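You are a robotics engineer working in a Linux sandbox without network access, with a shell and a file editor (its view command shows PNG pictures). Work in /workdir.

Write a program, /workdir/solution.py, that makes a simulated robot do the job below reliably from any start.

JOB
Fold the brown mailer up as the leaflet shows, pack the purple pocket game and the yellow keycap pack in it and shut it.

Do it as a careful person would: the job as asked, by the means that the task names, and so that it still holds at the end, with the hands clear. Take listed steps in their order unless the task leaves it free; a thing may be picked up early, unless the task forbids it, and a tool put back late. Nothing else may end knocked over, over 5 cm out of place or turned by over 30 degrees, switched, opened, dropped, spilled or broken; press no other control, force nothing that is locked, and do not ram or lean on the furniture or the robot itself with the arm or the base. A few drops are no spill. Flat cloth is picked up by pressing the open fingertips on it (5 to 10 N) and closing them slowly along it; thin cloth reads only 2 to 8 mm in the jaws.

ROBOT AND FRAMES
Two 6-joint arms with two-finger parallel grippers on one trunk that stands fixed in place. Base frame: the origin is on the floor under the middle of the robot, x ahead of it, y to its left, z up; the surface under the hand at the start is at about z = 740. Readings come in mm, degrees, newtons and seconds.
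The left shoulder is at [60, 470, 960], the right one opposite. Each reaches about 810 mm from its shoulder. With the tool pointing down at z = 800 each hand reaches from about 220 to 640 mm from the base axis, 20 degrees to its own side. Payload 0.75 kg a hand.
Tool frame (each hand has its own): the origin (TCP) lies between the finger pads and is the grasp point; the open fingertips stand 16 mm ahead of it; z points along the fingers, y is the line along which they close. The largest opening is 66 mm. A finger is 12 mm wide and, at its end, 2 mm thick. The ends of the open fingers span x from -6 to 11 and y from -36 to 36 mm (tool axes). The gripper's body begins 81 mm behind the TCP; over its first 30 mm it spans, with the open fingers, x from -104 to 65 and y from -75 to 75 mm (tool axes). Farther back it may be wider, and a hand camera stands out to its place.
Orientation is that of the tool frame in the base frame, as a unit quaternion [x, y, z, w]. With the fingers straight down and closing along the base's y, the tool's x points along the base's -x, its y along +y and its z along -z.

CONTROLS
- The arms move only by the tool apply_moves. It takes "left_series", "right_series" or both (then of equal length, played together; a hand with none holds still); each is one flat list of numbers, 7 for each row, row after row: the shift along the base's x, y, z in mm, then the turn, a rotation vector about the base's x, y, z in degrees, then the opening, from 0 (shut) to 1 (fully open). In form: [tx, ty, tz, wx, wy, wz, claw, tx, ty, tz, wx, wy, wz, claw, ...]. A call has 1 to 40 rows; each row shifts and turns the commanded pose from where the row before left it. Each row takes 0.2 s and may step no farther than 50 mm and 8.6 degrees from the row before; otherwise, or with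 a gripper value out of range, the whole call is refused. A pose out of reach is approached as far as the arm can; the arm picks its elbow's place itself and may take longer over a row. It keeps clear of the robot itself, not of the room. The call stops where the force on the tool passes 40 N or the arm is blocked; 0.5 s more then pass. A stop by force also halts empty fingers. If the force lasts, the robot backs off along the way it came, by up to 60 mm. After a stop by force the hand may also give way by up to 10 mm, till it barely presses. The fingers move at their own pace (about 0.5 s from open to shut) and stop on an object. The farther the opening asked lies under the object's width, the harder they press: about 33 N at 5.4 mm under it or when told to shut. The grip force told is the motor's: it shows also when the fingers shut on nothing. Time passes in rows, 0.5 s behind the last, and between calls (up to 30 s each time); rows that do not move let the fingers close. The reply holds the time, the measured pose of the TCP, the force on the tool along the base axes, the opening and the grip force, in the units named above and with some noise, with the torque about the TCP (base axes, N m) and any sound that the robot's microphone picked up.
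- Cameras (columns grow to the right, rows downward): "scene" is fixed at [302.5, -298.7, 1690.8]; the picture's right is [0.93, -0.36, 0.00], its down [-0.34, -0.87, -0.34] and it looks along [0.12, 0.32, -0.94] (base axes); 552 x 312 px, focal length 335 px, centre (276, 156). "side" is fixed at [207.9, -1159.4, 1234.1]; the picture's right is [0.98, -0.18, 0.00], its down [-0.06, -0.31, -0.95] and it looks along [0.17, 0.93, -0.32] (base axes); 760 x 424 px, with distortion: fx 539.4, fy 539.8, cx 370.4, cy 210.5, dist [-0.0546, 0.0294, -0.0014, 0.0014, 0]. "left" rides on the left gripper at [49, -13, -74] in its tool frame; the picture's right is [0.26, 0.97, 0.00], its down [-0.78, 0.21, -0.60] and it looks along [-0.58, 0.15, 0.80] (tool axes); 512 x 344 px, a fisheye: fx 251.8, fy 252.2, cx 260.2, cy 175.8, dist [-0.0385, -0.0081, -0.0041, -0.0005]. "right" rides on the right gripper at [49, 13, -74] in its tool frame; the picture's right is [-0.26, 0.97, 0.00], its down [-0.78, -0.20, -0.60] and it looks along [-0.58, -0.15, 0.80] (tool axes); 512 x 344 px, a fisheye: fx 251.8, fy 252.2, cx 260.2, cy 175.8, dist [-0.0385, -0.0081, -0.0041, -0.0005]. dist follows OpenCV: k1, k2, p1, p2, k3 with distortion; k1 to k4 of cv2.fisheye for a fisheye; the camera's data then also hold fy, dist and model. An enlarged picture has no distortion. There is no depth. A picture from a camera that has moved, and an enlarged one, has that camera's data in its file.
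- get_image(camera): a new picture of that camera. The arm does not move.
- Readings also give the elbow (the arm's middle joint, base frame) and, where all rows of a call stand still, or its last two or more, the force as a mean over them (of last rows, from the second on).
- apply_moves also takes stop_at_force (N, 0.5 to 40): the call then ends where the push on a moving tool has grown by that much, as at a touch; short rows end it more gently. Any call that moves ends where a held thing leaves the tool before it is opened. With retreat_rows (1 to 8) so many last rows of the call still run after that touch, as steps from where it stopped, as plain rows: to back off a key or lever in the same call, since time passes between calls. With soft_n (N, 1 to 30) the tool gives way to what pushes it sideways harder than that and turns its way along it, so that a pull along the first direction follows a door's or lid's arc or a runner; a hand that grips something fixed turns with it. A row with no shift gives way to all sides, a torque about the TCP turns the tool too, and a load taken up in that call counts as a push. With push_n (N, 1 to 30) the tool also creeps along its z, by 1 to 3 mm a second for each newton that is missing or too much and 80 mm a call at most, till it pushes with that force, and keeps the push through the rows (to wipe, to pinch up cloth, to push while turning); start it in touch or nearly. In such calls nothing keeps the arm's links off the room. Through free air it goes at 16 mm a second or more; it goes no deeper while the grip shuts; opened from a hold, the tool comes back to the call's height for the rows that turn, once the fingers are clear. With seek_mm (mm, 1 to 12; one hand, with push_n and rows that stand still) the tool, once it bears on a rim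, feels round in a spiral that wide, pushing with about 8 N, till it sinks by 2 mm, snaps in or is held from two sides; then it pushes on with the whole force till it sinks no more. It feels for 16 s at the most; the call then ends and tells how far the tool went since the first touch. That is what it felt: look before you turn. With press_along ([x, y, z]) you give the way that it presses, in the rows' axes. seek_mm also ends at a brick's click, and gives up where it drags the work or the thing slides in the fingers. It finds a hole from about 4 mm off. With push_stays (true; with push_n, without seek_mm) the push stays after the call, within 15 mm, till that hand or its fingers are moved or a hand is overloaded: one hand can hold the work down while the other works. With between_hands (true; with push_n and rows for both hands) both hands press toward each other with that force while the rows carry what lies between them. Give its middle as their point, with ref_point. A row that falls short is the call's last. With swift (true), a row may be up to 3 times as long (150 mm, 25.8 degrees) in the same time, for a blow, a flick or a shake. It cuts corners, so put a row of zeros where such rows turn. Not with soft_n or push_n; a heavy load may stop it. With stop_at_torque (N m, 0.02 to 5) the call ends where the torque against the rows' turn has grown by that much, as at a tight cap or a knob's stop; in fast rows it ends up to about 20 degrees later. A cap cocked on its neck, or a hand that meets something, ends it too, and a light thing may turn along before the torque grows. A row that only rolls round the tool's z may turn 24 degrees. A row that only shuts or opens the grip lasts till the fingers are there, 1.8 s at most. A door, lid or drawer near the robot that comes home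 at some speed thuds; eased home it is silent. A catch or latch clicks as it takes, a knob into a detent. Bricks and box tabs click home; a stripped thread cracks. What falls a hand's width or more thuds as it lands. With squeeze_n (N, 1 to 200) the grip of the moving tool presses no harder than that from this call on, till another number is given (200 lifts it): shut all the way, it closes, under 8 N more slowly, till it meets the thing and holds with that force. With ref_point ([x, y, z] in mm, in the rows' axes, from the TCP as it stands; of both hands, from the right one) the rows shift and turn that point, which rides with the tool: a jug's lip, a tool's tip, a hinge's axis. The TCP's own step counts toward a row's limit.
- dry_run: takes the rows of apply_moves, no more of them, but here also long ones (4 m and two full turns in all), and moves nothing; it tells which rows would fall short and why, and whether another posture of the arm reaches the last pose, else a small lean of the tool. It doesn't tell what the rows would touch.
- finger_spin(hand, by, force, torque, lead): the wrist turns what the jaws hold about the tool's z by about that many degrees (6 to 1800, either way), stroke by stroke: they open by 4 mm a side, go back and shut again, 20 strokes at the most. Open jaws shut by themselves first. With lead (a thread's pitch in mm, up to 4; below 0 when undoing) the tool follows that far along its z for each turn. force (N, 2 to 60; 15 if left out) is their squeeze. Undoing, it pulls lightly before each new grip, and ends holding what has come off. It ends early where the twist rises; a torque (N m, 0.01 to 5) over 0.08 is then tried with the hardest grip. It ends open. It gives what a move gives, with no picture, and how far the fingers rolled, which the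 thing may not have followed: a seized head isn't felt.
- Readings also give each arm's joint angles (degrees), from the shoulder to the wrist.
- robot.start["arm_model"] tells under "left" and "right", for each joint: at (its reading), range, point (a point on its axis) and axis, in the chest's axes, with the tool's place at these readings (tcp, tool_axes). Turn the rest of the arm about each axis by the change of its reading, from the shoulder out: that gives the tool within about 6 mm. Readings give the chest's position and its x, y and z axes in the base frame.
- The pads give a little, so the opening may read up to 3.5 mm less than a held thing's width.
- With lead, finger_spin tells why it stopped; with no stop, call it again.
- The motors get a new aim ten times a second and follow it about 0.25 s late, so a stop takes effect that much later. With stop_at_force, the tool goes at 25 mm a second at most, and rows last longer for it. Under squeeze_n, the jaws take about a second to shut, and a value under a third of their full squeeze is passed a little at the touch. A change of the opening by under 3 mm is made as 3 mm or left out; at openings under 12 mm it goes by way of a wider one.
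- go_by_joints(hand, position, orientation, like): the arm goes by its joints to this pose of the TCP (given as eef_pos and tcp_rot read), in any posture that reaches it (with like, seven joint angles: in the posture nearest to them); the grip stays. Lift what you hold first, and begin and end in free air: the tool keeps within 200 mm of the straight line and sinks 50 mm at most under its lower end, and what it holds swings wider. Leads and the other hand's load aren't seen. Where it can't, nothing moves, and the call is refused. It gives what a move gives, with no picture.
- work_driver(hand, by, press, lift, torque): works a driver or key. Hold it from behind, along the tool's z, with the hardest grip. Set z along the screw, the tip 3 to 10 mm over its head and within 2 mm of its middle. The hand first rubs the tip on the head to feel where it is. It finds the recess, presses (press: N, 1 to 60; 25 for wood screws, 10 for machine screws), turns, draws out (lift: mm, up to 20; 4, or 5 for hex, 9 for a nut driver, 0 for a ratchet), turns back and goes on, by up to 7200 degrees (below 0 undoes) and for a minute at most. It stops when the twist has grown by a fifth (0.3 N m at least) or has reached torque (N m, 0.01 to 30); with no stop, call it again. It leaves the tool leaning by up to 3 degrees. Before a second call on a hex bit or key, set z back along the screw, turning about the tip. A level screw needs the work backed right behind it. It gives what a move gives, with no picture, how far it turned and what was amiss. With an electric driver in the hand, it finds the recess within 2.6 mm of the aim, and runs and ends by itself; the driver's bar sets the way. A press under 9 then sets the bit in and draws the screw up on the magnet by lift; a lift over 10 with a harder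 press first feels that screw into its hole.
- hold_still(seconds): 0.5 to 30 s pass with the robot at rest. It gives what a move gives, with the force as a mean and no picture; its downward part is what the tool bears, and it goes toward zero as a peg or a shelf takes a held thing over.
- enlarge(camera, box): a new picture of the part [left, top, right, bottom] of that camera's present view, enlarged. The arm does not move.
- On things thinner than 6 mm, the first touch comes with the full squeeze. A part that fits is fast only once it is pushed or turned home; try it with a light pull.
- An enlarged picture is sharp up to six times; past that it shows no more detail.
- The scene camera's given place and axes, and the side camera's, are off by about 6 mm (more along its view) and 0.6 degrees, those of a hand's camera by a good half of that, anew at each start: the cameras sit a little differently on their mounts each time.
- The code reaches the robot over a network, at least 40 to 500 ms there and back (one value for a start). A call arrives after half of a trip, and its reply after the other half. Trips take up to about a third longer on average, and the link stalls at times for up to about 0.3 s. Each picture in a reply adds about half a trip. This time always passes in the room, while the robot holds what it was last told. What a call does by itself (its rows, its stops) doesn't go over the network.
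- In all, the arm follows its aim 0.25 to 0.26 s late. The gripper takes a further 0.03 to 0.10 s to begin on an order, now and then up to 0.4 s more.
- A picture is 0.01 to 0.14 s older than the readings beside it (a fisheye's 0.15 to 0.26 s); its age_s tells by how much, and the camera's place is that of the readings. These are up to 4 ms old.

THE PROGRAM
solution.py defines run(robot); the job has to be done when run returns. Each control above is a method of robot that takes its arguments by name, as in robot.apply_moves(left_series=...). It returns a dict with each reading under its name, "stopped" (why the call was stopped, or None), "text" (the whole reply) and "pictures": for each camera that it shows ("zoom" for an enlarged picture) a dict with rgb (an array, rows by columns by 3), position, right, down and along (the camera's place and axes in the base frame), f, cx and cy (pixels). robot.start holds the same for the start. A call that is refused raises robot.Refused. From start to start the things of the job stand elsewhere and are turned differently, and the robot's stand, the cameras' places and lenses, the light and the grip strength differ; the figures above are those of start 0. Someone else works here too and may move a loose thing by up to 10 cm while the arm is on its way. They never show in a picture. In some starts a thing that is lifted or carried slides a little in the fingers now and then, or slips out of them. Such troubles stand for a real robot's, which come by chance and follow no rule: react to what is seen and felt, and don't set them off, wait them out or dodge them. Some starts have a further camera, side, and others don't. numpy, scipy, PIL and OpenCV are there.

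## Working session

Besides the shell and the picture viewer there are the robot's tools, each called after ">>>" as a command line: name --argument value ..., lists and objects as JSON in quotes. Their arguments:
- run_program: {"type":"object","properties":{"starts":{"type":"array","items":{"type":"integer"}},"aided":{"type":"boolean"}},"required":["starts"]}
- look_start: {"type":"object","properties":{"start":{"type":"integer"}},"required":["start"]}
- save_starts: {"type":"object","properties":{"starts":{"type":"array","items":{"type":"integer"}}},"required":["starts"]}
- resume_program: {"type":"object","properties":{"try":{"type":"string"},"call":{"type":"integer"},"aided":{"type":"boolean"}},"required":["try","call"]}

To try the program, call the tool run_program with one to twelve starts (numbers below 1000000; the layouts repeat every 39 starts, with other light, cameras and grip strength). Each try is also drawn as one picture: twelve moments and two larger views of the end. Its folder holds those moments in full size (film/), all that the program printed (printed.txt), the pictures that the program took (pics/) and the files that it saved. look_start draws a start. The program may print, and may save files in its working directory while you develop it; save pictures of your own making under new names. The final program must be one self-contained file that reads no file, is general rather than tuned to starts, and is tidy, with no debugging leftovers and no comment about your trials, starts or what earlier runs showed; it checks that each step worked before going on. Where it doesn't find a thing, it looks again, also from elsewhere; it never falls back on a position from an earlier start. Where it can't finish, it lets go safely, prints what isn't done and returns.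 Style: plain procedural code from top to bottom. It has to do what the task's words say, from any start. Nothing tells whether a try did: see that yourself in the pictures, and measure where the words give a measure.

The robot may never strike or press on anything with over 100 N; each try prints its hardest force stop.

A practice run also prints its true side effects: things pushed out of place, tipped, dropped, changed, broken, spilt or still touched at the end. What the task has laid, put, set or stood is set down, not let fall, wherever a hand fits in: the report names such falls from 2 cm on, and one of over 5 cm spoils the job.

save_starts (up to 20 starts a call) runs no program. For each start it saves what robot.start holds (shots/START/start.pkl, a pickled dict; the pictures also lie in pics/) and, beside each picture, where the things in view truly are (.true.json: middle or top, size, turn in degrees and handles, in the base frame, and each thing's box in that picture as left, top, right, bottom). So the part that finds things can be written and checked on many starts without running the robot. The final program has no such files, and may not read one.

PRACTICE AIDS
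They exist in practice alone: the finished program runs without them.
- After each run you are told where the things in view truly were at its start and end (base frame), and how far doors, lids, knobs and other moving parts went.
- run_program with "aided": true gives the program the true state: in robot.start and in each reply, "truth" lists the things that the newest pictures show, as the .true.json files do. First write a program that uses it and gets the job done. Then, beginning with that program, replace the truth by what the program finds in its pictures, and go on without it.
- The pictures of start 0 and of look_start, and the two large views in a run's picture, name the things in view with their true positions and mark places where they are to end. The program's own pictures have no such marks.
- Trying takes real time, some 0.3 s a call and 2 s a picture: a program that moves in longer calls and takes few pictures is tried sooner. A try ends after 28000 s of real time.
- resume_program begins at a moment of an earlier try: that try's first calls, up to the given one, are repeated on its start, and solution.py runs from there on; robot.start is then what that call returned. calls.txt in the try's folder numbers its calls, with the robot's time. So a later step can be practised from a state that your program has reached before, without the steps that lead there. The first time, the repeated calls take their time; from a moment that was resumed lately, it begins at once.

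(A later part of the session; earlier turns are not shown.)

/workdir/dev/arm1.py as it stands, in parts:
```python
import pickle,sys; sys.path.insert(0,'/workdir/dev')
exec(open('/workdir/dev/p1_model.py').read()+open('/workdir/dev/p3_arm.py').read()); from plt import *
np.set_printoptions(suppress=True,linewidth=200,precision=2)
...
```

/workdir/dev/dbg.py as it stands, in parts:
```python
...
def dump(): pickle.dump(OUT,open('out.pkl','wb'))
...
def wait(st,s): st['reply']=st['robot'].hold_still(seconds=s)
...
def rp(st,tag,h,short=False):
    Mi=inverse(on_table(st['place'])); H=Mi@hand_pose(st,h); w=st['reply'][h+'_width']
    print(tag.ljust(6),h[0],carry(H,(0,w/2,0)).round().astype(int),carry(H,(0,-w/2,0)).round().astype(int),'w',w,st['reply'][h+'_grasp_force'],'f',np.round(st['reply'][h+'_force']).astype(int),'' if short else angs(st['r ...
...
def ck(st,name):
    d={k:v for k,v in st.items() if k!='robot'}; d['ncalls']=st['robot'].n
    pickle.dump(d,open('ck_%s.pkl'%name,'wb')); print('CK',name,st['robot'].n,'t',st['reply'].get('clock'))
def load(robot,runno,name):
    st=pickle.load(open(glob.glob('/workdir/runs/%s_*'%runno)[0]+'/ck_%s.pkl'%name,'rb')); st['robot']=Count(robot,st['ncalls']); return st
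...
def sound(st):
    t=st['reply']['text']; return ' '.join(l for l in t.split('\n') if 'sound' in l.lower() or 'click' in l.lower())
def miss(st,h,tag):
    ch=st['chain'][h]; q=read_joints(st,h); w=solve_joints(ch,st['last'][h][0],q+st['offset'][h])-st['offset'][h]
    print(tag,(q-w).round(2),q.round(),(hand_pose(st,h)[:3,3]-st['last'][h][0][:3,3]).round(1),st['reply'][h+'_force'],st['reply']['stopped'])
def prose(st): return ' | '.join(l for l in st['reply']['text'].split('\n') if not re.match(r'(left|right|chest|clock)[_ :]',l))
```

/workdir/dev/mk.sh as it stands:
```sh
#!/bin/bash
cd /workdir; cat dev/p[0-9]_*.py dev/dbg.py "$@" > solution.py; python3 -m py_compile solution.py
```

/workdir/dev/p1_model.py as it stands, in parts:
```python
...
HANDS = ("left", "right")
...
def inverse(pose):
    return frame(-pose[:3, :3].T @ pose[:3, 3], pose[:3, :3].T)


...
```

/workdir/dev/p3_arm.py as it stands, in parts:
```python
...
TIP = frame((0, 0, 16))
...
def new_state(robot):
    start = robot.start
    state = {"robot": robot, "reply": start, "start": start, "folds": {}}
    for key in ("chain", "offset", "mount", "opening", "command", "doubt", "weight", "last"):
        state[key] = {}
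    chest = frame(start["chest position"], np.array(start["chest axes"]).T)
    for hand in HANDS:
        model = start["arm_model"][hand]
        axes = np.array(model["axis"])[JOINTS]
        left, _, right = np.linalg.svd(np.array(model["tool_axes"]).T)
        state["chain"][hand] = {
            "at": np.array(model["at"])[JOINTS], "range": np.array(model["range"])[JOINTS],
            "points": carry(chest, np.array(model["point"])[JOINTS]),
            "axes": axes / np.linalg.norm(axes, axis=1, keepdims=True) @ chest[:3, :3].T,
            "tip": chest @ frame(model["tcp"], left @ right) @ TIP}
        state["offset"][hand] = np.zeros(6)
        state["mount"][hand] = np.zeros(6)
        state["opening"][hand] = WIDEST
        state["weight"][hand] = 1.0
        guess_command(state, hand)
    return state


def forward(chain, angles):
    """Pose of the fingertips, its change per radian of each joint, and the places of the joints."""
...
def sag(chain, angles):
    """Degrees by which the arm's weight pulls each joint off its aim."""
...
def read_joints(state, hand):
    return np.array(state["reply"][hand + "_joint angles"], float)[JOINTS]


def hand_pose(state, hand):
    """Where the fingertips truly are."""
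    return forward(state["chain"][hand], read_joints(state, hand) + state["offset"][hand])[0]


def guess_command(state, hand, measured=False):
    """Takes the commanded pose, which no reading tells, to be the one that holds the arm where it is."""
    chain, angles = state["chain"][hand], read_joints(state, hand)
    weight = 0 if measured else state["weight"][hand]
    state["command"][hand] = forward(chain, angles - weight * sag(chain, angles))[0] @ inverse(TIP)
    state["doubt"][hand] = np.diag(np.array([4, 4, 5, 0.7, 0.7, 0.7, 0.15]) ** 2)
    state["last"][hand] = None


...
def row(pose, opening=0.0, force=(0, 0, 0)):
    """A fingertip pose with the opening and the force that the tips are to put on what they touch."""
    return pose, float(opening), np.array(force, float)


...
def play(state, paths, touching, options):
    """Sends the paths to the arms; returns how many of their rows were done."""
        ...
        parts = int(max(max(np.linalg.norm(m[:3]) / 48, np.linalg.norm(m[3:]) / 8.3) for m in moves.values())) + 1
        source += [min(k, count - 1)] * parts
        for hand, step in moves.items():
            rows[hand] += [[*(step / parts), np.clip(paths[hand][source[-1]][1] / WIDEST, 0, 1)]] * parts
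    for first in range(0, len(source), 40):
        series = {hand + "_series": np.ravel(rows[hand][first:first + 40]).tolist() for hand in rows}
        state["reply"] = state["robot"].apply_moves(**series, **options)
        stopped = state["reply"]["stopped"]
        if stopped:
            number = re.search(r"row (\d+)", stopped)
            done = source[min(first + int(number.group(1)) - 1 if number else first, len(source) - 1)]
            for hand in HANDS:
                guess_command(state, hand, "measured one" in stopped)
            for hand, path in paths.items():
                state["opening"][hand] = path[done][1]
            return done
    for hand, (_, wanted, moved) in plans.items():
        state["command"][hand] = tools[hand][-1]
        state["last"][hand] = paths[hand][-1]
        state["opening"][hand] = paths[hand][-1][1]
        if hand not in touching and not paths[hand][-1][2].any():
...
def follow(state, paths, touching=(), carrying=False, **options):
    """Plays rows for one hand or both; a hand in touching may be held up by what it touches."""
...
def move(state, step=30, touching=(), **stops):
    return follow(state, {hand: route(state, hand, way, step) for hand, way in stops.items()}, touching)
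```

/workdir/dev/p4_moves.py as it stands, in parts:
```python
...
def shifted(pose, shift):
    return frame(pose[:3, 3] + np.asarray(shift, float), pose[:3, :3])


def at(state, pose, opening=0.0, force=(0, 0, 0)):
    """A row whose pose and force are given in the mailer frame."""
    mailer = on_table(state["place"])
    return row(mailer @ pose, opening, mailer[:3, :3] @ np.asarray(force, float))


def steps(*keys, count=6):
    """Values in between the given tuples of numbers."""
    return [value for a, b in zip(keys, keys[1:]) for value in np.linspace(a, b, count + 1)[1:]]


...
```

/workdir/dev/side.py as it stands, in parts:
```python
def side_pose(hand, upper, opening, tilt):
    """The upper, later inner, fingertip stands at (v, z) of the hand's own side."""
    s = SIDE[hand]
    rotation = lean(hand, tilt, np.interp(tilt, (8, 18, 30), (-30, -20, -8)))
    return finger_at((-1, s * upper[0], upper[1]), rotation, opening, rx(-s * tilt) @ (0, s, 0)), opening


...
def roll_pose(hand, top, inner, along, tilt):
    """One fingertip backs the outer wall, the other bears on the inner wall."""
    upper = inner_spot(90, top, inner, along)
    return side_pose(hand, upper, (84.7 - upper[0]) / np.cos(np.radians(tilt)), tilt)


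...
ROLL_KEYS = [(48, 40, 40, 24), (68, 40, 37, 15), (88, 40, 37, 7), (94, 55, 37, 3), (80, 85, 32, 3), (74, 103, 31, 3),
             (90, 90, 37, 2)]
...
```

>>> resume_program --try "045_start20" --call 112

```text
start 20: the program ran to its end; ended at 341 s after 2 calls; force stops 0; side effects: mailer is still touched; mailer left side is still touched; mailer left inner is still touched; picture: runs/049_start20/film.png
truly, at the start (base frame, mm): brown mailer middle [316.0, -14.0, 741.0], turned -88.0 degrees; purple pocket game middle [437.0, 232.0, 748.0], turned 35.0 degrees; brown mailer inside top [320.0, -14.0, 743.0], turned -88.0 degrees; yellow keycap pack middle [402.0, -379.0, 748.0], turned -41.0 degrees; brown mailer left outer wall middle [313.0, 98.0, 741.0], turned to -0.0 degrees (shut 90.0, open 0.0); brown mailer left wall top middle [312.0, 130.0, 741.0], turned to 0.0 degrees (shut 90.0, open 0.0); brown mailer left inner wall middle [311.0, 161.0, 741.0], turned to 0.0 degrees (shut 90.0, open 0.0); brown mailer left back ear middle [392.0, 91.0, 741.0], turned to 0.0 degrees (shut 90.0, open 0.0); brown mailer right inner wall middle [321.0, -189.0, 741.0], turned to 0.0 degrees (shut 90.0, open 0.0); brown mailer left front ear middle [233.0, 86.0, 741.0], turned to -0.0 degrees (shut 90.0, open 0.0); brown mailer right wall top middle [320.0, -158.0, 741.0], turned to 0.0 degrees (shut 90.0, open 0.0); brown mailer right back ear middle [399.0, -115.0, 741.0], turned to 0.0 degrees (shut 90.0, open 0.0); brown mailer back wall middle [397.0, -12.0, 741.0], turned to -0.0 degrees (shut 90.0, open 0.0); brown mailer left lid wing middle [474.0, 83.0, 741.0], turned to 0.0 degrees (shut 90.0, open 0.0); brown mailer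 right outer wall middle [319.0, -126.0, 741.0], turned to -0.0 degrees (shut 90.0, open 0.0); brown mailer right lid wing middle [480.0, -102.0, 741.0], turned to 0.0 degrees (shut 90.0, open 0.0)
truly, at the end (base frame, mm): brown mailer middle [382.0, -8.0, 742.0], turned -87.0 degrees; purple pocket game middle [437.0, 232.0, 748.0], turned 35.0 degrees; brown mailer inside top [386.0, -8.0, 743.0], turned -87.0 degrees; yellow keycap pack middle [402.0, -379.0, 748.0], turned -41.0 degrees; brown mailer left wall top middle [378.0, 70.0, 800.0], turned to 72.9 degrees (shut 90.0, open 0.0); brown mailer left inner wall middle [380.0, 46.0, 782.0], turned to 57.8 degrees (shut 90.0, open 0.0); brown mailer left outer wall middle [378.0, 74.0, 771.0], turned to 91.2 degrees (shut 90.0, open 0.0); brown mailer right front ear middle [355.0, -89.0, 771.0], turned to 93.4 degrees (shut 90.0, open 0.0); brown mailer right outer wall middle [388.0, -120.0, 742.0], turned to 0.4 degrees (shut 90.0, open 0.0); brown mailer left front ear middle [346.0, 65.0, 771.0], turned to 101.7 degrees (shut 90.0, open 0.0); brown mailer right back ear middle [419.0, -85.0, 771.0], turned to 93.2 degrees (shut 90.0, open 0.0); brown mailer left back ear middle [411.0, 69.0, 771.0], turned to 100.4 degrees (shut 90.0, open 0.0); brown mailer right wall top middle [390.0, -152.0, 742.0], turned to 1.1 degrees (shut 90.0, open 0.0); brown mailer front wall middle [328.0, -11.0, 770.0], turned to 84.9 degrees (shut 90.0, open 0.0); brown mailer right inner wall middle [392.0, -183.0, 742.0], turned to -0.0 degrees (shut 90.0, open 0.0); brown mailer left lid wing middle [441.0, 87.0, 850.0], turned to 0.9 degrees (shut 90.0, open 0.0)
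truly, parts that move: brown mailer left outer wall turns from 90 (shut) to 0 (open) degrees: -0 at the start, -0 to 91.2 on the way, 91.2 at the end; brown mailer left wall top turns from 90 (shut) to 0 (open) degrees: 0 at the start, 0 to 72.9 on the way, 72.9 at the end; brown mailer left inner wall turns from 90 (shut) to 0 (open) degrees: 0 at the start, 0 to 57.8 on the way, 57.8 at the end; brown mailer left back ear turns from 90 (shut) to 0 (open) degrees: 0 at the start, 0 to 100.4 on the way, 100.4 at the end; brown mailer right inner wall turns from 90 (shut) to 0 (open) degrees: 0 at the start, 0 to 0 on the way, -0 at the end; brown mailer left front ear turns from 90 (shut) to 0 (open) degrees: -0 at the start, -0 to 101.8 on the way, 101.7 at the end; brown mailer right wall top turns from 90 (shut) to 0 (open) degrees: 0 at the start, 0 to 1.3 on the way, 1.1 at the end; brown mailer right back ear turns from 90 (shut) to 0 (open) degrees: 0 at the start, 0 to 93.2 on the way, 93.2 at the end
[ 53.2  28.5 103.6   3.3  17.1  58.9]
[ 54.7  29.1 102.9  -7.6  18.1  69.9]
[ 56.3  29.7 102.3 -17.1  19.7  79.4]
[ 57.7  30.4 101.5 -24.9  21.8  87.2]
[ 59.2  31.3 100.7 -31.4  24.3  93.5]
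[ 60.4  32.2  99.9 -36.2  26.6  98. ]
[ 61.6  33.2  99.1 -40.2  29.1 101.7]
[ 62.7  34.2  98.3 -43.7  31.6 104.8]
[ 63.4  35.2  97.2 -44.6  34.  105.1]
[ 63.4  35.2  97.2 -44.6  34.  105.1]
[ 63.4  35.2  97.2 -44.6  34.  105.1]
[ 63.3  34.2  97.6 -44.5  33.8 104.9]
128 [-0.18 -0.63 -0.35  0.09  0.09 -0.2 ] [ 62.  35.  98. -44.  34. 105.] [ 3.2 -2.5  7.2] [0.7, 6.2, -0.9] None
```

```bash
cd /workdir; cat > dev/e25.py <<'E'
def run(robot):
    st=load(robot,'045','leftb'); h='left'; s=1
    try:
        K=ROLL_KEYS
        miss(st,h,'start')
        p0=st['last'][h][0]
        for sh in ((0,0,110),(0,150,0),(0,0,0)):
            Q=lambda *k: at(st,shifted(roll_pose(h,*k)[0],sh),roll_pose(h,*k)[1])
            if sh[2]==0 and sh[1]==0: break
            move(st,20,HANDS,left=[row(shifted(p0,(0,0,110)),56),row(shifted(p0,(0,sh[1],110)),56),row(shifted(p0,sh),56)]); miss(st,h,'pre')
            follow(st,{h:[Q(*K[0])]+[Q(*k) for k in steps(*K[:3],count=4)]},HANDS); miss(st,h,'128')
            follow(st,{h:[Q(*k) for k in steps(*K[2:4],count=4)]},HANDS); miss(st,h,'150')
            follow(st,{h:[Q(*k) for k in steps(*K[3:5],count=4)]},HANDS); miss(st,h,'165')
    finally: dump()
E
dev/mk.sh dev/side.py dev/ears.py dev/e25.py
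```

```text
(no output)
```

>>> resume_program --try "045_start20" --call 112

```text
start 20: the program ran to its end; ended at 358 s after 8 calls; force stops 0; side effects: mailer is still touched; picture: runs/050_start20/film.png
truly, at the start (base frame, mm): brown mailer middle [316.0, -14.0, 741.0], turned -88.0 degrees; purple pocket game middle [437.0, 232.0, 748.0], turned 35.0 degrees; brown mailer inside top [320.0, -14.0, 743.0], turned -88.0 degrees; yellow keycap pack middle [402.0, -379.0, 748.0], turned -41.0 degrees; brown mailer left outer wall middle [313.0, 98.0, 741.0], turned to -0.0 degrees (shut 90.0, open 0.0); brown mailer left wall top middle [312.0, 130.0, 741.0], turned to 0.0 degrees (shut 90.0, open 0.0); brown mailer left inner wall middle [311.0, 161.0, 741.0], turned to 0.0 degrees (shut 90.0, open 0.0); brown mailer left back ear middle [392.0, 91.0, 741.0], turned to 0.0 degrees (shut 90.0, open 0.0); brown mailer right inner wall middle [321.0, -189.0, 741.0], turned to 0.0 degrees (shut 90.0, open 0.0); brown mailer left front ear middle [233.0, 86.0, 741.0], turned to -0.0 degrees (shut 90.0, open 0.0); brown mailer right wall top middle [320.0, -158.0, 741.0], turned to 0.0 degrees (shut 90.0, open 0.0); brown mailer right back ear middle [399.0, -115.0, 741.0], turned to 0.0 degrees (shut 90.0, open 0.0); brown mailer back wall middle [397.0, -12.0, 741.0], turned to -0.0 degrees (shut 90.0, open 0.0); brown mailer left lid wing middle [474.0, 83.0, 741.0], turned to 0.0 degrees (shut 90.0, open 0.0); brown mailer right outer wall middle [319.0, -126.0, 741.0], turned to -0.0 degrees (shut 90.0, open 0.0); brown mailer right lid wing middle [480.0, -102.0, 741.0], turned to 0.0 degrees (shut 90.0, open 0.0)
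truly, at the end (base frame, mm): brown mailer middle [380.0, -4.0, 741.0], turned -86.0 degrees; purple pocket game middle [437.0, 232.0, 748.0], turned 35.0 degrees; brown mailer inside top [384.0, -4.0, 743.0], turned -86.0 degrees; yellow keycap pack middle [402.0, -379.0, 748.0], turned -41.0 degrees; brown mailer right outer wall middle [388.0, -116.0, 742.0], turned to 0.0 degrees (shut 90.0, open 0.0); brown mailer right front ear middle [354.0, -85.0, 770.0], turned to 93.5 degrees (shut 90.0, open 0.0); brown mailer right back ear middle [417.0, -80.0, 770.0], turned to 93.2 degrees (shut 90.0, open 0.0); brown mailer right wall top middle [391.0, -148.0, 742.0], turned to 1.2 degrees (shut 90.0, open 0.0); brown mailer right inner wall middle [393.0, -179.0, 742.0], turned to -0.0 degrees (shut 90.0, open 0.0); brown mailer front wall middle [325.0, -8.0, 770.0], turned to 85.6 degrees (shut 90.0, open 0.0); brown mailer left inner wall middle [370.0, 126.0, 817.0], turned to 16.1 degrees (shut 90.0, open 0.0); brown mailer left wall top middle [370.0, 119.0, 786.0], turned to 16.3 degrees (shut 90.0, open 0.0); brown mailer back wall middle [434.0, 0.0, 770.0], turned to 86.0 degrees (shut 90.0, open 0.0); brown mailer right lid wing middle [445.0, -92.0, 850.0], turned to 6.3 degrees (shut 90.0, open 0.0); brown mailer left outer wall middle [372.0, 98.0, 762.0], turned to 47.0 degrees (shut 90.0, open 0.0); brown mailer lid middle [440.0, 0.0, 849.0], turned to -0.4 degrees (shut 90.0, open 0.0)
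truly, parts that move: brown mailer left outer wall turns from 90 (shut) to 0 (open) degrees: -0 at the start, -0 to 90.6 on the way, 47 at the end; brown mailer left wall top turns from 90 (shut) to 0 (open) degrees: 0 at the start, 0 to 38.1 on the way, 16.3 at the end; brown mailer left inner wall turns from 90 (shut) to 0 (open) degrees: 0 at the start, 0 to 33.5 on the way, 16.1 at the end; brown mailer left back ear turns from 90 (shut) to 0 (open) degrees: 0 at the start, 0 to 93.4 on the way, 93.4 at the end; brown mailer right inner wall turns from 90 (shut) to 0 (open) degrees: 0 at the start, 0 to 0 on the way, -0 at the end; brown mailer left front ear turns from 90 (shut) to 0 (open) degrees: -0 at the start, -0 to 93.3 on the way, 93.3 at the end; brown mailer right wall top turns from 90 (shut) to 0 (open) degrees: 0 at the start, 0 to 1.3 on the way, 1.2 at the end; brown mailer right back ear turns from 90 (shut) to 0 (open) degrees: 0 at the start, 0 to 93.2 on the way, 93.2 at the end
start [-0.18 -0.25  0.11 -0.17 -0.04  0.46] [ 47.  28. 108.  42.  17.  19.] [1.4 1.2 1.6] [-1.3, 2.4, 0.6] None
pre [ 0.02  0.1   0.11 -0.07 -0.33  0.11] [ 48.  16. 102.  23.  32.  40.] [ 0.5  0.  -1.1] [-0.3, -0.2, -1.1] None
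128 [ 0.02  0.01 -0.33  0.09  0.19  0.2 ] [ 63.  24.  94. -33.  47.  90.] [ 0.4 -1.1  1.5] [2.0, -1.0, -1.1] None
150 [ 0.11 -0.18 -0.01  0.1   0.06 -0.14] [ 63.  25.  93. -34.  50.  89.] [-0.9 -0.7  1.5] [-0.4, 0.9, -0.5] None
165 [-0.02 -0.05  0.25 -0.24 -0.23  0.27] [ 63.  24.  94. -34.  50.  89.] [ 0.2  0.6 -0.5] [-0.1, -0.7, -0.1] None
pre [-0.09  0.18  0.15  0.05  0.02 -0.15] [ 28.  16. 130.  69.  21. -25.] [-1.   1.2 -1.9] [-1.3, 0.6, -1.0] None
128 [ 0.17  0.18  0.05 -0.1   0.18  0.07] [ 52.  20. 130. -72.  20. 126.] [-1.   0.4 -1.2] [-1.1, 0.7, -1.5] None
150 [ 0.15  0.14 -0.05  0.14  0.33 -0.1 ] [ 53.  22. 129. -68.  23. 122.] [-0.4  0.5 -0.6] [1.1, 0.4, -1.0] None
165 [-0.01  0.03  0.06  0.11  0.21 -0.19] [ 52.  21. 130. -69.  23. 122.] [-0.2  1.3 -0.3] [-1.4, 1.6, -0.9] None
```

```bash
cd /workdir; cat > dev/e25.py <<'E'
def run(robot):
    st=load(robot,'045','leftb'); h='left'; s=1
    try:
        K=ROLL_KEYS
        p0=st['last'][h][0]; p1=st['last']['right'][0]
        sh=(0,0,130)
        Q=lambda *k: at(st,shifted(roll_pose(h,*k)[0],sh),roll_pose(h,*k)[1])
        move(st,20,HANDS,left=[row(shifted(p0,sh),56)],right=[row(shifted(p1,sh),60)]); miss(st,h,'pre'); miss(st,'right','pre')
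        follow(st,{h:[Q(*K[0])]+[Q(*k) for k in steps(*K[:3],count=4)]},HANDS); miss(st,h,'128')
        follow(st,{h:[Q(*k) for k in steps(*K[2:4],count=4)]},HANDS); miss(st,h,'150')
        follow(st,{h:[Q(*k) for k in steps(*K[3:5],count=4)]},HANDS); miss(st,h,'165')
        for k in range(4):
            p=st['last'][h][0]; print(robot.dry_run(left_series=[0,-10,0,0,0,0,.3])['text'][:150])
            move(st,5,HANDS,left=[row(shifted(p,(0,-10,0)),20)]); miss(st,h,'in'); print(prose(st))
    finally: dump()
E
dev/mk.sh dev/side.py dev/ears.py dev/e25.py
```

```text
(no output)
```

>>> resume_program --try "045_start20" --call 112

```text
start 20: the program ran to its end; ended at 352 s after 12 calls; force stops 0; side effects: none; picture: runs/051_start20/film.png
truly, at the start (base frame, mm): brown mailer middle [316.0, -14.0, 741.0], turned -88.0 degrees; purple pocket game middle [437.0, 232.0, 748.0], turned 35.0 degrees; brown mailer inside top [320.0, -14.0, 743.0], turned -88.0 degrees; yellow keycap pack middle [402.0, -379.0, 748.0], turned -41.0 degrees; brown mailer left outer wall middle [313.0, 98.0, 741.0], turned to -0.0 degrees (shut 90.0, open 0.0); brown mailer left wall top middle [312.0, 130.0, 741.0], turned to 0.0 degrees (shut 90.0, open 0.0); brown mailer left inner wall middle [311.0, 161.0, 741.0], turned to 0.0 degrees (shut 90.0, open 0.0); brown mailer left back ear middle [392.0, 91.0, 741.0], turned to 0.0 degrees (shut 90.0, open 0.0); brown mailer right inner wall middle [321.0, -189.0, 741.0], turned to 0.0 degrees (shut 90.0, open 0.0); brown mailer left front ear middle [233.0, 86.0, 741.0], turned to -0.0 degrees (shut 90.0, open 0.0); brown mailer right wall top middle [320.0, -158.0, 741.0], turned to 0.0 degrees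 (shut 90.0, open 0.0); brown mailer right back ear middle [399.0, -115.0, 741.0], turned to 0.0 degrees (shut 90.0, open 0.0); brown mailer back wall middle [397.0, -12.0, 741.0], turned to -0.0 degrees (shut 90.0, open 0.0); brown mailer left lid wing middle [474.0, 83.0, 741.0], turned to 0.0 degrees (shut 90.0, open 0.0); brown mailer right outer wall middle [319.0, -126.0, 741.0], turned to -0.0 degrees (shut 90.0, open 0.0); brown mailer right lid wing middle [480.0, -102.0, 741.0], turned to 0.0 degrees (shut 90.0, open 0.0)
truly, at the end (base frame, mm): brown mailer middle [385.0, -48.0, 741.0], turned -82.0 degrees; purple pocket game middle [437.0, 232.0, 748.0], turned 35.0 degrees; brown mailer inside top [389.0, -48.0, 743.0], turned -82.0 degrees; yellow keycap pack middle [402.0, -379.0, 748.0], turned -41.0 degrees; brown mailer lid middle [448.0, -40.0, 849.0], turned to -0.3 degrees (shut 90.0, open 0.0); brown mailer right lid wing middle [458.0, -132.0, 850.0], turned to 6.3 degrees (shut 90.0, open 0.0); brown mailer tuck flap middle [455.0, -39.0, 924.0], turned to 0.2 degrees (shut 90.0, open 0.0); brown mailer left lid wing middle [435.0, 52.0, 849.0], turned to 0.9 degrees (shut 90.0, open 0.0); brown mailer left inner wall middle [367.0, 81.0, 817.0], turned to 15.9 degrees (shut 90.0, open 0.0); brown mailer right front ear middle [363.0, -130.0, 771.0], turned to 93.8 degrees (shut 90.0, open 0.0); brown mailer right back ear middle [427.0, -122.0, 771.0], turned to 93.0 degrees (shut 90.0, open 0.0); brown mailer front wall middle [330.0, -56.0, 770.0], turned to 84.8 degrees (shut 90.0, open 0.0); brown mailer left wall top middle [368.0, 74.0, 786.0], turned to 16.2 degrees (shut 90.0, open 0.0); brown mailer back wall middle [440.0,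 -41.0, 770.0], turned to 84.4 degrees (shut 90.0, open 0.0); brown mailer left front ear middle [342.0, 25.0, 771.0], turned to 93.1 degrees (shut 90.0, open 0.0); brown mailer left back ear middle [406.0, 34.0, 771.0], turned to 92.7 degrees (shut 90.0, open 0.0)
truly, parts that move: brown mailer left outer wall turns from 90 (shut) to 0 (open) degrees: -0 at the start, -0 to 90.6 on the way, 47 at the end; brown mailer left wall top turns from 90 (shut) to 0 (open) degrees: 0 at the start, 0 to 38.1 on the way, 16.2 at the end; brown mailer left inner wall turns from 90 (shut) to 0 (open) degrees: 0 at the start, 0 to 33.5 on the way, 15.9 at the end; brown mailer left back ear turns from 90 (shut) to 0 (open) degrees: 0 at the start, 0 to 93.4 on the way, 92.7 at the end; brown mailer right inner wall turns from 90 (shut) to 0 (open) degrees: 0 at the start, 0 to 0 on the way, -0 at the end; brown mailer left front ear turns from 90 (shut) to 0 (open) degrees: -0 at the start, -0 to 93.3 on the way, 93.1 at the end; brown mailer right wall top turns from 90 (shut) to 0 (open) degrees: 0 at the start, 0 to 1.3 on the way, 1.2 at the end; brown mailer right back ear turns from 90 (shut) to 0 (open) degrees: 0 at the start, 0 to 93.2 on the way, 93 at the end
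pre [ 0.22  0.14 -0.12  0.03 -0.39 -0.  ] [ 48.  14. 100.  22.  35.  42.] [-0.1 -2.3  0.2] [3.5, -5.0, 1.1] None
pre [ 0.1   0.21  0.2   0.14 -0.26 -0.05] [  53.   33.   76.   -7.   70. -133.] [-1.3  0.6 -2.9] [1.1, 3.1, 0.6] None
128 [ 0.12 -0.13 -0.01 -0.16  0.12  0.35] [ 63.  22.  93. -32.  50.  88.] [-0.5 -0.3  1.3] [1.4, -2.7, -0.1] None
150 [-0.09 -0.1  -0.08 -0.17  0.06 -0.  ] [ 63.  24.  91. -33.  53.  87.] [1.3 0.3 1.5] [-0.2, 0.0, -0.1] None
165 [-0.02 -0.06  0.21  0.16 -0.16 -0.07] [ 63.  23.  93. -32.  52.  86.] [-0.7  0.4 -0.8] [-2.1, 3.6, -1.9] None
every row is in reach
in [ 0.2  -0.11  0.16  0.05  0.11  0.05] [ 64.  24.  90. -32.  54.  86.] [-2.  -0.1 -0.1] [-2.1, 4.6, -1.1] None

every row is in reach
in [ 0.04 -0.19  0.11  0.14  0.04  0.02] [ 64.  26.  87. -32.  55.  86.] [-0.9  0.1  0.9] [0.2, 1.9, -0.6] None

every row is in reach
in [ 0.01 -0.22  0.15  0.23 -0.27  0.02] [ 64.  27.  85. -31.  56.  86.] [-0.8 -0.7  0.9] [-1.1, 0.9, -0.6] None

every row is in reach
in [-0.01 -0.09 -0.3   0.02 -0.03  0.17] [ 65.  29.  81. -31.  57.  86.] [ 0.7 -1.5  2.5] [0.1, -0.2, -0.1] None
```

```bash
cd /workdir; cat > dev/e25.py <<'E'
def run(robot):
    st=load(robot,'045','leftb'); h='left'; s=1
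    Q=lambda *k: at(st,*roll_pose(h,*k),(0,-s*1.5,0))
    try:
        K=ROLL_KEYS
        rows=[Q(*K[0])]+[Q(*k) for k in steps(*K[:3],count=4)]
        n=play(st,{h:rows},HANDS,{}); print(n,st['reply']['stopped']); print(prose(st)); rp(st,'stop',h)
        print(read_joints(st,h),read_joints(st,'right'),st['reply']['right_force'])
        wait(st,1); print(read_joints(st,h),read_joints(st,'right'),st['reply']['right_force'])
        p=hand_pose(st,h)
        move(st,20,HANDS,left=[row(shifted(p,(0,0,110)),56)]); miss(st,h,'up')
        move(st,20,HANDS,left=[row(shifted(p,(0,0,80)),56)]); miss(st,h,'down')
        h='right'; p=hand_pose(st,h)
        move(st,20,HANDS,right=[row(shifted(p,(0,0,110)),56)]); miss(st,h,'up')
        move(st,20,HANDS,right=[row(shifted(p,(0,0,80)),56)]); miss(st,h,'down')
    finally: dump()
E
dev/mk.sh dev/side.py dev/ears.py dev/e25.py
```

```text
(no output)
```

>>> resume_program --try "045_start20" --call 112 --aided true

```text
start 20: the program ran to its end; ended at 348 s after 6 calls; force stops 0; side effects: none; picture: runs/052_start20/film.png
truly, at the start (base frame, mm): brown mailer middle [316.0, -14.0, 741.0], turned -88.0 degrees; purple pocket game middle [437.0, 232.0, 748.0], turned 35.0 degrees; brown mailer inside top [320.0, -14.0, 743.0], turned -88.0 degrees; yellow keycap pack middle [402.0, -379.0, 748.0], turned -41.0 degrees; brown mailer left outer wall middle [313.0, 98.0, 741.0], turned to -0.0 degrees (shut 90.0, open 0.0); brown mailer left wall top middle [312.0, 130.0, 741.0], turned to 0.0 degrees (shut 90.0, open 0.0); brown mailer left inner wall middle [311.0, 161.0, 741.0], turned to 0.0 degrees (shut 90.0, open 0.0); brown mailer left back ear middle [392.0, 91.0, 741.0],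 turned to 0.0 degrees (shut 90.0, open 0.0); brown mailer right inner wall middle [321.0, -189.0, 741.0], turned to 0.0 degrees (shut 90.0, open 0.0); brown mailer left front ear middle [233.0, 86.0, 741.0], turned to -0.0 degrees (shut 90.0, open 0.0); brown mailer right wall top middle [320.0, -158.0, 741.0], turned to 0.0 degrees (shut 90.0, open 0.0); brown mailer right back ear middle [399.0, -115.0, 741.0], turned to 0.0 degrees (shut 90.0, open 0.0); brown mailer back wall middle [397.0, -12.0, 741.0], turned to -0.0 degrees (shut 90.0, open 0.0); brown mailer left lid wing middle [474.0, 83.0, 741.0], turned to 0.0 degrees (shut 90.0, open 0.0); brown mailer right outer wall middle [319.0, -126.0, 741.0], turned to -0.0 degrees (shut 90.0, open 0.0); brown mailer right lid wing middle [480.0, -102.0, 741.0], turned to 0.0 degrees (shut 90.0, open 0.0)
truly, at the end (base frame, mm): brown mailer middle [382.0, -12.0, 741.0], turned -86.0 degrees; purple pocket game middle [437.0, 232.0, 748.0], turned 35.0 degrees; brown mailer inside top [386.0, -11.0, 743.0], turned -86.0 degrees; yellow keycap pack middle [402.0, -379.0, 748.0], turned -41.0 degrees; brown mailer right lid wing middle [449.0, -100.0, 850.0], turned to 6.3 degrees (shut 90.0, open 0.0); brown mailer left inner wall middle [375.0, 95.0, 817.0], turned to 27.7 degrees (shut 90.0, open 0.0); brown mailer left lid wing middle [439.0, 85.0, 849.0], turned to 0.9 degrees (shut 90.0, open 0.0); brown mailer right front ear middle [356.0, -92.0, 770.0], turned to 93.4 degrees (shut 90.0, open 0.0); brown mailer right back ear middle [420.0, -88.0, 771.0], turned to 93.1 degrees (shut 90.0, open 0.0); brown mailer lid middle [446.0, -7.0, 849.0], turned to -0.3 degrees (shut 90.0, open 0.0); brown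 mailer tuck flap middle [453.0, -7.0, 924.0], turned to 0.2 degrees (shut 90.0, open 0.0); brown mailer left wall top middle [374.0, 108.0, 789.0], turned to 39.6 degrees (shut 90.0, open 0.0); brown mailer right outer wall middle [390.0, -123.0, 742.0], turned to 0.4 degrees (shut 90.0, open 0.0); brown mailer left front ear middle [345.0, 65.0, 770.0], turned to 91.7 degrees (shut 90.0, open 0.0); brown mailer left back ear middle [409.0, 70.0, 771.0], turned to 90.8 degrees (shut 90.0, open 0.0); brown mailer front wall middle [328.0, -15.0, 770.0], turned to 85.2 degrees (shut 90.0, open 0.0)
truly, parts that move: brown mailer left outer wall turns from 90 (shut) to 0 (open) degrees: -0 at the start, -0 to 91 on the way, 50.3 at the end; brown mailer left wall top turns from 90 (shut) to 0 (open) degrees: 0 at the start, 0 to 76.7 on the way, 39.6 at the end; brown mailer left inner wall turns from 90 (shut) to 0 (open) degrees: 0 at the start, 0 to 56.2 on the way, 27.7 at the end; brown mailer left back ear turns from 90 (shut) to 0 (open) degrees: 0 at the start, 0 to 98.3 on the way, 90.8 at the end; brown mailer right inner wall turns from 90 (shut) to 0 (open) degrees: 0 at the start, 0 to 0 on the way, -0 at the end; brown mailer left front ear turns from 90 (shut) to 0 (open) degrees: -0 at the start, -0 to 99.7 on the way, 91.7 at the end; brown mailer right wall top turns from 90 (shut) to 0 (open) degrees: 0 at the start, 0 to 1.3 on the way, 1.1 at the end; brown mailer right back ear turns from 90 (shut) to 0 (open) degrees: 0 at the start, 0 to 93.2 on the way, 93.1 at the end
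8 stopped in row 13 (left hand): the held thing left the tool; the commanded pose is now the measured one
stopped in row 13 (left hand): the held thing left the tool; the commanded pose is now the measured one
stop   l [ 1 80 40] [ 1 49 44] w 30.8 4.7 f [0 1 1] [16] [382  -7 742] 4.0 t0 F:85 lfe:99 lbe:98 lo:91 lt:76 li:56 lw:0 rfe:93 rbe:93 rt:1 stopped in row 13 (left hand): the held thing left the tool; the commanded pose is now the measured one
[ 62.6  34.8  98.1 -44.5  34.6 105. ] [  52.3   44.    81.8   -8.2   53.3 -130.9] [-2.2, -4.6, 4.2]
[ 62.6  34.7  98.1 -44.4  34.1 104.8] [  52.3   44.    81.7   -8.2   53.4 -130.9] [-1.7, -2.6, -0.1]
up [ 0.2  -0.14 -1.52  0.04  0.15 -0.22] [ 63.  23.  92. -33.  47.  90.] [ 2.3 -8.1 10.1] [0.2, -0.7, -0.6] None
down [ 0.1  -0.57 -1.14  0.24  0.08 -0.66] [ 63.  25.  95. -36.  43.  93.] [ 2.2 -7.1 11.3] [0.2, 2.2, 0.0] None
up [ 0.1   0.19 -1.5   0.19  0.05 -0.32] [  52.   34.   76.   -7.   68. -132.] [3.8 7.1 5.7] [4.5, 7.5, -0.7] None
down [ 0.   -0.72 -0.99 -0.08  0.14  0.04] [  52.   35.   79.   -8.   64. -132.] [ 4.6  5.3 11.1] [-4.7, -6.3, -0.7] None
```

```bash
cd /workdir; python3 - <<'E'
p='dev/p3_arm.py'; s=open(p).read()
s=s.replace('''def guess_command(state, hand, measured=False):''','''def guess_command(state, hand):''')
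s=s.replace('''    weight = 0 if measured else state["weight"][hand]
    state["command"][hand] = forward(chain, angles - weight * sag(chain, angles))[0] @ inverse(TIP)''','''    state["command"][hand] = forward(chain, angles - state["weight"][hand] * sag(chain, angles))[0] @ inverse(TIP)''')
s=s.replace('''guess_command(state, hand, "measured one" in stopped)''','''guess_command(state, hand)''')
s=s.replace('''        if stopped:
            number''','''        if stopped:
            print("   STOP", stopped[:70])  # DEV
            number''')
open(p,'w').write(s)
E
cat > dev/e25.py <<'E'
def run(robot):
    st=load(robot,'045','leftb'); h='left'; s=1
    Q=lambda *k: at(st,*roll_pose(h,*k))
    try:
        K=ROLL_KEYS
        follow(st,{h:[Q(*K[0])]+[Q(*k) for k in steps(*K[:3],count=4)]},HANDS); rp(st,'128',h)
        follow(st,{h:[Q(*k) for k in steps(*K[2:4],count=4)]},HANDS); rp(st,'150',h); ck(st,h+'c')
        follow(st,{h:[Q(*k) for k in steps(*K[3:5],count=4)]},HANDS); rp(st,'165',h); print(sound(st))
        follow(st,{h:[Q(*k) for k in steps(*K[4:6],count=4)]},HANDS); rp(st,'177',h); print(sound(st))
        follow(st,{h:[Q(*k) for k in steps(*K[5:7],count=4)]},HANDS); rp(st,'180',h); print(sound(st))
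        pose=roll_pose(h,*K[-1])[0]
        follow(st,{h:[at(st,pose,4)]*4},HANDS,squeeze_n=12); rp(st,'pinch',h); print(sound(st)); ck(st,h+'d')
        follow(st,{h:[at(st,pose,30)]*4},HANDS,squeeze_n=200); rp(st,'free',h)
    finally: dump()
E
dev/mk.sh dev/side.py dev/ears.py dev/e25.py
```

```text
(no output)
```

>>> resume_program --try "045_start20" --call 112 --aided true

```text
start 20: the program ran to its end; ended at 352 s after 8 calls; force stops 0; side effects: mailer is still touched; mailer left inner is still touched; picture: runs/053_start20/film.png
truly, at the start (base frame, mm): brown mailer middle [316.0, -14.0, 741.0], turned -88.0 degrees; purple pocket game middle [437.0, 232.0, 748.0], turned 35.0 degrees; brown mailer inside top [320.0, -14.0, 743.0], turned -88.0 degrees; yellow keycap pack middle [402.0, -379.0, 748.0], turned -41.0 degrees; brown mailer left outer wall middle [313.0, 98.0, 741.0], turned to -0.0 degrees (shut 90.0, open 0.0); brown mailer left wall top middle [312.0, 130.0, 741.0], turned to 0.0 degrees (shut 90.0, open 0.0); brown mailer left inner wall middle [311.0, 161.0, 741.0], turned to 0.0 degrees (shut 90.0, open 0.0); brown mailer left back ear middle [392.0, 91.0, 741.0], turned to 0.0 degrees (shut 90.0, open 0.0); brown mailer right inner wall middle [321.0, -189.0, 741.0], turned to 0.0 degrees (shut 90.0, open 0.0); brown mailer left front ear middle [233.0, 86.0, 741.0], turned to -0.0 degrees (shut 90.0, open 0.0); brown mailer right wall top middle [320.0, -158.0, 741.0], turned to 0.0 degrees (shut 90.0, open 0.0); brown mailer right back ear middle [399.0, -115.0, 741.0], turned to 0.0 degrees (shut 90.0, open 0.0); brown mailer back wall middle [397.0, -12.0, 741.0], turned to -0.0 degrees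 (shut 90.0, open 0.0); brown mailer left lid wing middle [474.0, 83.0, 741.0], turned to 0.0 degrees (shut 90.0, open 0.0); brown mailer right outer wall middle [319.0, -126.0, 741.0], turned to -0.0 degrees (shut 90.0, open 0.0); brown mailer right lid wing middle [480.0, -102.0, 741.0], turned to 0.0 degrees (shut 90.0, open 0.0)
truly, at the end (base frame, mm): brown mailer middle [380.0, -4.0, 741.0], turned -86.0 degrees; purple pocket game middle [437.0, 232.0, 748.0], turned 35.0 degrees; brown mailer inside top [384.0, -4.0, 743.0], turned -86.0 degrees; yellow keycap pack middle [402.0, -379.0, 748.0], turned -41.0 degrees; brown mailer left outer wall middle [373.0, 80.0, 770.0], turned to 88.9 degrees (shut 90.0, open 0.0); brown mailer left inner wall middle [374.0, 67.0, 773.0], turned to 87.7 degrees (shut 90.0, open 0.0); brown mailer left front ear middle [342.0, 74.0, 770.0], turned to 89.3 degrees (shut 90.0, open 0.0); brown mailer left wall top middle [374.0, 77.0, 799.0], turned to 80.1 degrees (shut 90.0, open 0.0); brown mailer right outer wall middle [388.0, -116.0, 742.0], turned to 0.0 degrees (shut 90.0, open 0.0); brown mailer right front ear middle [354.0, -85.0, 770.0], turned to 93.5 degrees (shut 90.0, open 0.0); brown mailer right back ear middle [417.0, -80.0, 770.0], turned to 93.2 degrees (shut 90.0, open 0.0); brown mailer left back ear middle [405.0, 78.0, 770.0], turned to 89.3 degrees (shut 90.0, open 0.0); brown mailer right wall top middle [391.0, -147.0, 742.0], turned to 1.2 degrees (shut 90.0, open 0.0); brown mailer right inner wall middle [393.0, -178.0, 742.0], turned to -0.0 degrees (shut 90.0, open 0.0); brown mailer front wall middle [325.0, -8.0, 770.0], turned to 85.7 degrees (shut 90.0, open 0.0); brown mailer left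 lid wing middle [433.0, 93.0, 850.0], turned to 0.9 degrees (shut 90.0, open 0.0)
truly, parts that move: brown mailer left outer wall turns from 90 (shut) to 0 (open) degrees: -0 at the start, -0 to 90.6 on the way, 88.9 at the end; brown mailer left wall top turns from 90 (shut) to 0 (open) degrees: 0 at the start, 0 to 97.5 on the way, 80.1 at the end; brown mailer left inner wall turns from 90 (shut) to 0 (open) degrees: 0 at the start, 0 to 102.7 on the way, 87.7 at the end; brown mailer left back ear turns from 90 (shut) to 0 (open) degrees: 0 at the start, 0 to 93.4 on the way, 89.3 at the end; brown mailer right inner wall turns from 90 (shut) to 0 (open) degrees: 0 at the start, 0 to 0 on the way, -0 at the end; brown mailer left front ear turns from 90 (shut) to 0 (open) degrees: -0 at the start, -0 to 93.4 on the way, 89.3 at the end; brown mailer right wall top turns from 90 (shut) to 0 (open) degrees: 0 at the start, 0 to 1.3 on the way, 1.2 at the end; brown mailer right back ear turns from 90 (shut) to 0 (open) degrees: 0 at the start, 0 to 93.2 on the way, 93.2 at the end
128    l [ 0 84 36] [ 0 45 41] w 39.0 1.3 f [ 0 -1  2] [16] [380  -4 741] 4.0 t0 F:85 lfe:93 lbe:92 lo:90 lt:94 li:31 lw:0 rfe:93 rbe:93 rt:1 
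   STOP stopped in row 4 (left hand): the held thing left the tool; the comman
150    l [-2 86 25] [-2 57 26] w 29.3 0.6 f [0 1 0] [16] [380  -5 741] 4.0 t0 F:85 B:85 lfe:89 lbe:89 lo:88 lt:97 li:55 rfe:93 rbe:93 rt:1 
CK leftc 115 t 342.4
165    l [-3 84 26] [-3 65 28] w 19.4 6.4 f [ 0 -3 -1] [16] [380  -4 741] 4.0 t0 F:85 lfe:89 lbe:89 lo:88 lt:89 li:73 lw:0 rfe:93 rbe:93 rt:1 

177    l [-3 84 28] [-3 70 29] w 13.9 11.8 f [ 2 -5  0] [16] [380  -4 741] 4.0 t0 F:85 lfe:89 lbe:89 lo:89 lt:74 li:96 lw:0 rfe:93 rbe:93 rt:1 

180    l [-3 83 28] [-3 71 28] w 12.7 11.8 f [-4  2  9] [16] [380  -4 741] 4.0 t0 F:85 lfe:89 lbe:89 lo:89 lt:71 li:101 lw:0 rfe:93 rbe:93 rt:1 

pinch  l [-3 83 27] [-3 71 27] w 12.5 11.3 f [-6  5  9] [16] [380  -4 741] 4.0 t0 F:85 lfe:90 lbe:90 lo:90 lt:70 li:102 lw:0 rfe:93 rbe:93 rt:1 

CK leftd 119 t 350.3
free   l [-1 96 19] [-1 65 20] w 30.8 0.1 f [-1  2  0] [16] [380  -4 741] 4.0 t0 F:85 lfe:89 lbe:89 lo:88 lt:80 li:87 lw:0 rfe:93 rbe:93 rt:1
```

```bash
cd /workdir; cat > dev/e25.py <<'E'
def run(robot):
    st=load(robot,'053','leftc'); h='left'; s=1
    def Q(z,op,u=8,t=2): 
        pose,op=side_pose(h,(84.7-op,z),op,t); return at(st,shifted(pose,(u+1,0,0)),op)
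    try:
        follow(st,{h:[Q(*k) for k in steps((26,30,-1),(14,36,8),count=4)]},HANDS); rp(st,'low',h)
        for z,op in ((14,26),(15,20),(16,16),(17,13),(18,10),(19,7),(19,4),(19,0)):
            follow(st,{h:[Q(z,max(op,9))[:1]+(op,np.zeros(3))]*2},HANDS); rp(st,'op%d'%op,h); print(sound(st),end='')
        ck(st,'d')
        follow(st,{h:[Q(17,9)[:1]+(30,np.zeros(3))]*4},HANDS); rp(st,'free',h)
    finally: dump()
E
dev/mk.sh dev/side.py dev/ears.py dev/e25.py
```

```text
(no output)
```

>>> resume_program --try "053_start20" --call 115 --aided true

```text
start 20: the program ran to its end; ended at 363 s after 13 calls; force stops 0; side effects: mailer is still touched; picture: runs/054_start20/film.png
truly, at the start (base frame, mm): brown mailer middle [316.0, -14.0, 741.0], turned -88.0 degrees; purple pocket game middle [437.0, 232.0, 748.0], turned 35.0 degrees; brown mailer inside top [320.0, -14.0, 743.0], turned -88.0 degrees; yellow keycap pack middle [402.0, -379.0, 748.0], turned -41.0 degrees; brown mailer left outer wall middle [313.0, 98.0, 741.0], turned to -0.0 degrees (shut 90.0, open 0.0); brown mailer left wall top middle [312.0, 130.0, 741.0], turned to 0.0 degrees (shut 90.0, open 0.0); brown mailer left inner wall middle [311.0, 161.0, 741.0], turned to 0.0 degrees (shut 90.0, open 0.0); brown mailer left back ear middle [392.0, 91.0, 741.0], turned to 0.0 degrees (shut 90.0, open 0.0); brown mailer right inner wall middle [321.0, -189.0, 741.0], turned to 0.0 degrees (shut 90.0, open 0.0); brown mailer left front ear middle [233.0, 86.0, 741.0], turned to -0.0 degrees (shut 90.0, open 0.0); brown mailer right wall top middle [320.0, -158.0, 741.0], turned to 0.0 degrees (shut 90.0, open 0.0); brown mailer right back ear middle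 [399.0, -115.0, 741.0], turned to 0.0 degrees (shut 90.0, open 0.0); brown mailer back wall middle [397.0, -12.0, 741.0], turned to -0.0 degrees (shut 90.0, open 0.0); brown mailer left lid wing middle [474.0, 83.0, 741.0], turned to 0.0 degrees (shut 90.0, open 0.0); brown mailer right outer wall middle [319.0, -126.0, 741.0], turned to -0.0 degrees (shut 90.0, open 0.0); brown mailer right lid wing middle [480.0, -102.0, 741.0], turned to 0.0 degrees (shut 90.0, open 0.0)
truly, at the end (base frame, mm): brown mailer middle [379.0, -3.0, 741.0], turned -86.0 degrees; purple pocket game middle [437.0, 232.0, 748.0], turned 35.0 degrees; brown mailer inside top [383.0, -3.0, 743.0], turned -86.0 degrees; yellow keycap pack middle [402.0, -379.0, 748.0], turned -41.0 degrees; brown mailer left outer wall middle [373.0, 80.0, 770.0], turned to 89.5 degrees (shut 90.0, open 0.0); brown mailer left inner wall middle [373.0, 73.0, 772.0], turned to 99.3 degrees (shut 90.0, open 0.0); brown mailer left back ear middle [405.0, 79.0, 770.0], turned to 89.4 degrees (shut 90.0, open 0.0); brown mailer left wall top middle [373.0, 77.0, 799.0], turned to 79.9 degrees (shut 90.0, open 0.0); brown mailer right outer wall middle [388.0, -115.0, 742.0], turned to 0.4 degrees (shut 90.0, open 0.0); brown mailer right front ear middle [353.0, -84.0, 770.0], turned to 93.5 degrees (shut 90.0, open 0.0); brown mailer left front ear middle [341.0, 75.0, 770.0], turned to 89.4 degrees (shut 90.0, open 0.0); brown mailer right back ear middle [417.0, -79.0, 770.0], turned to 93.2 degrees (shut 90.0, open 0.0); brown mailer right wall top middle [390.0, -146.0, 742.0], turned to 1.1 degrees (shut 90.0, open 0.0); brown mailer right inner wall middle [392.0, -178.0, 743.0], turned to -0.0 degrees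 (shut 90.0, open 0.0); brown mailer back wall middle [434.0, 1.0, 770.0], turned to 85.7 degrees (shut 90.0, open 0.0); brown mailer left lid wing middle [432.0, 94.0, 850.0], turned to 0.9 degrees (shut 90.0, open 0.0)
truly, parts that move: brown mailer left outer wall turns from 90 (shut) to 0 (open) degrees: -0 at the start, -0 to 90.6 on the way, 89.5 at the end; brown mailer left wall top turns from 90 (shut) to 0 (open) degrees: 0 at the start, 0 to 97.5 on the way, 79.9 at the end; brown mailer left inner wall turns from 90 (shut) to 0 (open) degrees: 0 at the start, 0 to 107.1 on the way, 99.3 at the end; brown mailer left back ear turns from 90 (shut) to 0 (open) degrees: 0 at the start, 0 to 93.4 on the way, 89.4 at the end; brown mailer right inner wall turns from 90 (shut) to 0 (open) degrees: 0 at the start, 0 to 0 on the way, -0 at the end; brown mailer left front ear turns from 90 (shut) to 0 (open) degrees: -0 at the start, -0 to 93.4 on the way, 89.4 at the end; brown mailer right wall top turns from 90 (shut) to 0 (open) degrees: 0 at the start, 0 to 1.3 on the way, 1.1 at the end; brown mailer right back ear turns from 90 (shut) to 0 (open) degrees: 0 at the start, 0 to 93.2 on the way, 93.2 at the end
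low    l [ 7 83 13] [ 7 48 15] w 35.7 0.8 f [ 1 -5  0] [16] [380  -5 741] 4.0 t0 F:85 B:85 lfe:89 lbe:89 lo:88 lt:97 li:54 rfe:93 rbe:93 rt:1 
op26   l [ 7 83 13] [ 7 57 14] w 26.4 1.9 f [ 2 -5  0] [16] [381  -5 741] 4.0 t0 F:85 B:85 lfe:89 lbe:89 lo:88 lt:97 li:63 rfe:93 rbe:93 rt:1 
   STOP stopped in row 5 (left hand): the held thing left the tool; the comman
op20   l [ 6 86 11] [ 6 65 12] w 20.3 0.1 f [ 1 -1 -1] [16] [381  -5 741] 4.0 t0 F:85 B:85 lfe:89 lbe:89 lo:89 lt:72 li:100 rfe:93 rbe:93 rt:1 
op16   l [ 5 84 12] [ 5 68 12] w 16.7 1.0 f [ 0 -4 -2] [16] [381  -5 741] 4.0 t0 F:85 B:85 lfe:89 lbe:89 lo:89 lt:72 li:101 rfe:93 rbe:93 rt:1 
   STOP stopped in row 4 (left hand): the held thing left the tool; the comman
op13   l [ 6 84 14] [ 6 72 15] w 12.0 0.5 f [ 0 -2 -1] [16] [380  -4 741] 4.0 t0 F:85 B:85 lfe:89 lbe:89 lo:89 lt:69 li:107 rfe:93 rbe:93 rt:1 
   STOP stopped in row 4 (left hand): the held thing left the tool; the comman
op10   l [ 6 84 14] [ 6 74 14] w 10.1 0.6 f [ 1 -6 -2] [16] [380  -4 741] 4.0 t0 F:85 B:85 lfe:89 lbe:89 lo:89 lt:78 li:101 rfe:93 rbe:93 rt:1 
op7    l [ 5 85 13] [ 5 76 13] w 8.7 13.7 f [ 3 -8  0] [16] [379  -3 742] 4.0 t0 F:85 B:85 lfe:89 lbe:89 lo:89 lt:80 li:100 rfe:93 rbe:93 rt:1 
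op4    l [ 5 84 14] [ 5 76 14] w 8.7 13.7 f [ 0 -3  0] [16] [379  -3 742] 4.0 t0 F:85 B:85 lfe:89 lbe:89 lo:89 lt:79 li:100 rfe:93 rbe:93 rt:1 
op0    l [ 5 84 14] [ 5 75 15] w 8.7 13.6 f [ 0 -5  0] [16] [379  -3 742] 4.0 t0 F:85 B:85 lfe:89 lbe:89 lo:89 lt:79 li:100 rfe:93 rbe:93 rt:1 
CK d 127 t 361.2
free   l [ 8 97 14] [ 8 67 15] w 29.6 0.0 f [ 1 -2 -1] [16] [379  -3 741] 4.0 t0 B:85 lfe:89 lbe:89 lo:89 lt:79 li:99 lw:0 rfe:93 rbe:93 rt:1
```

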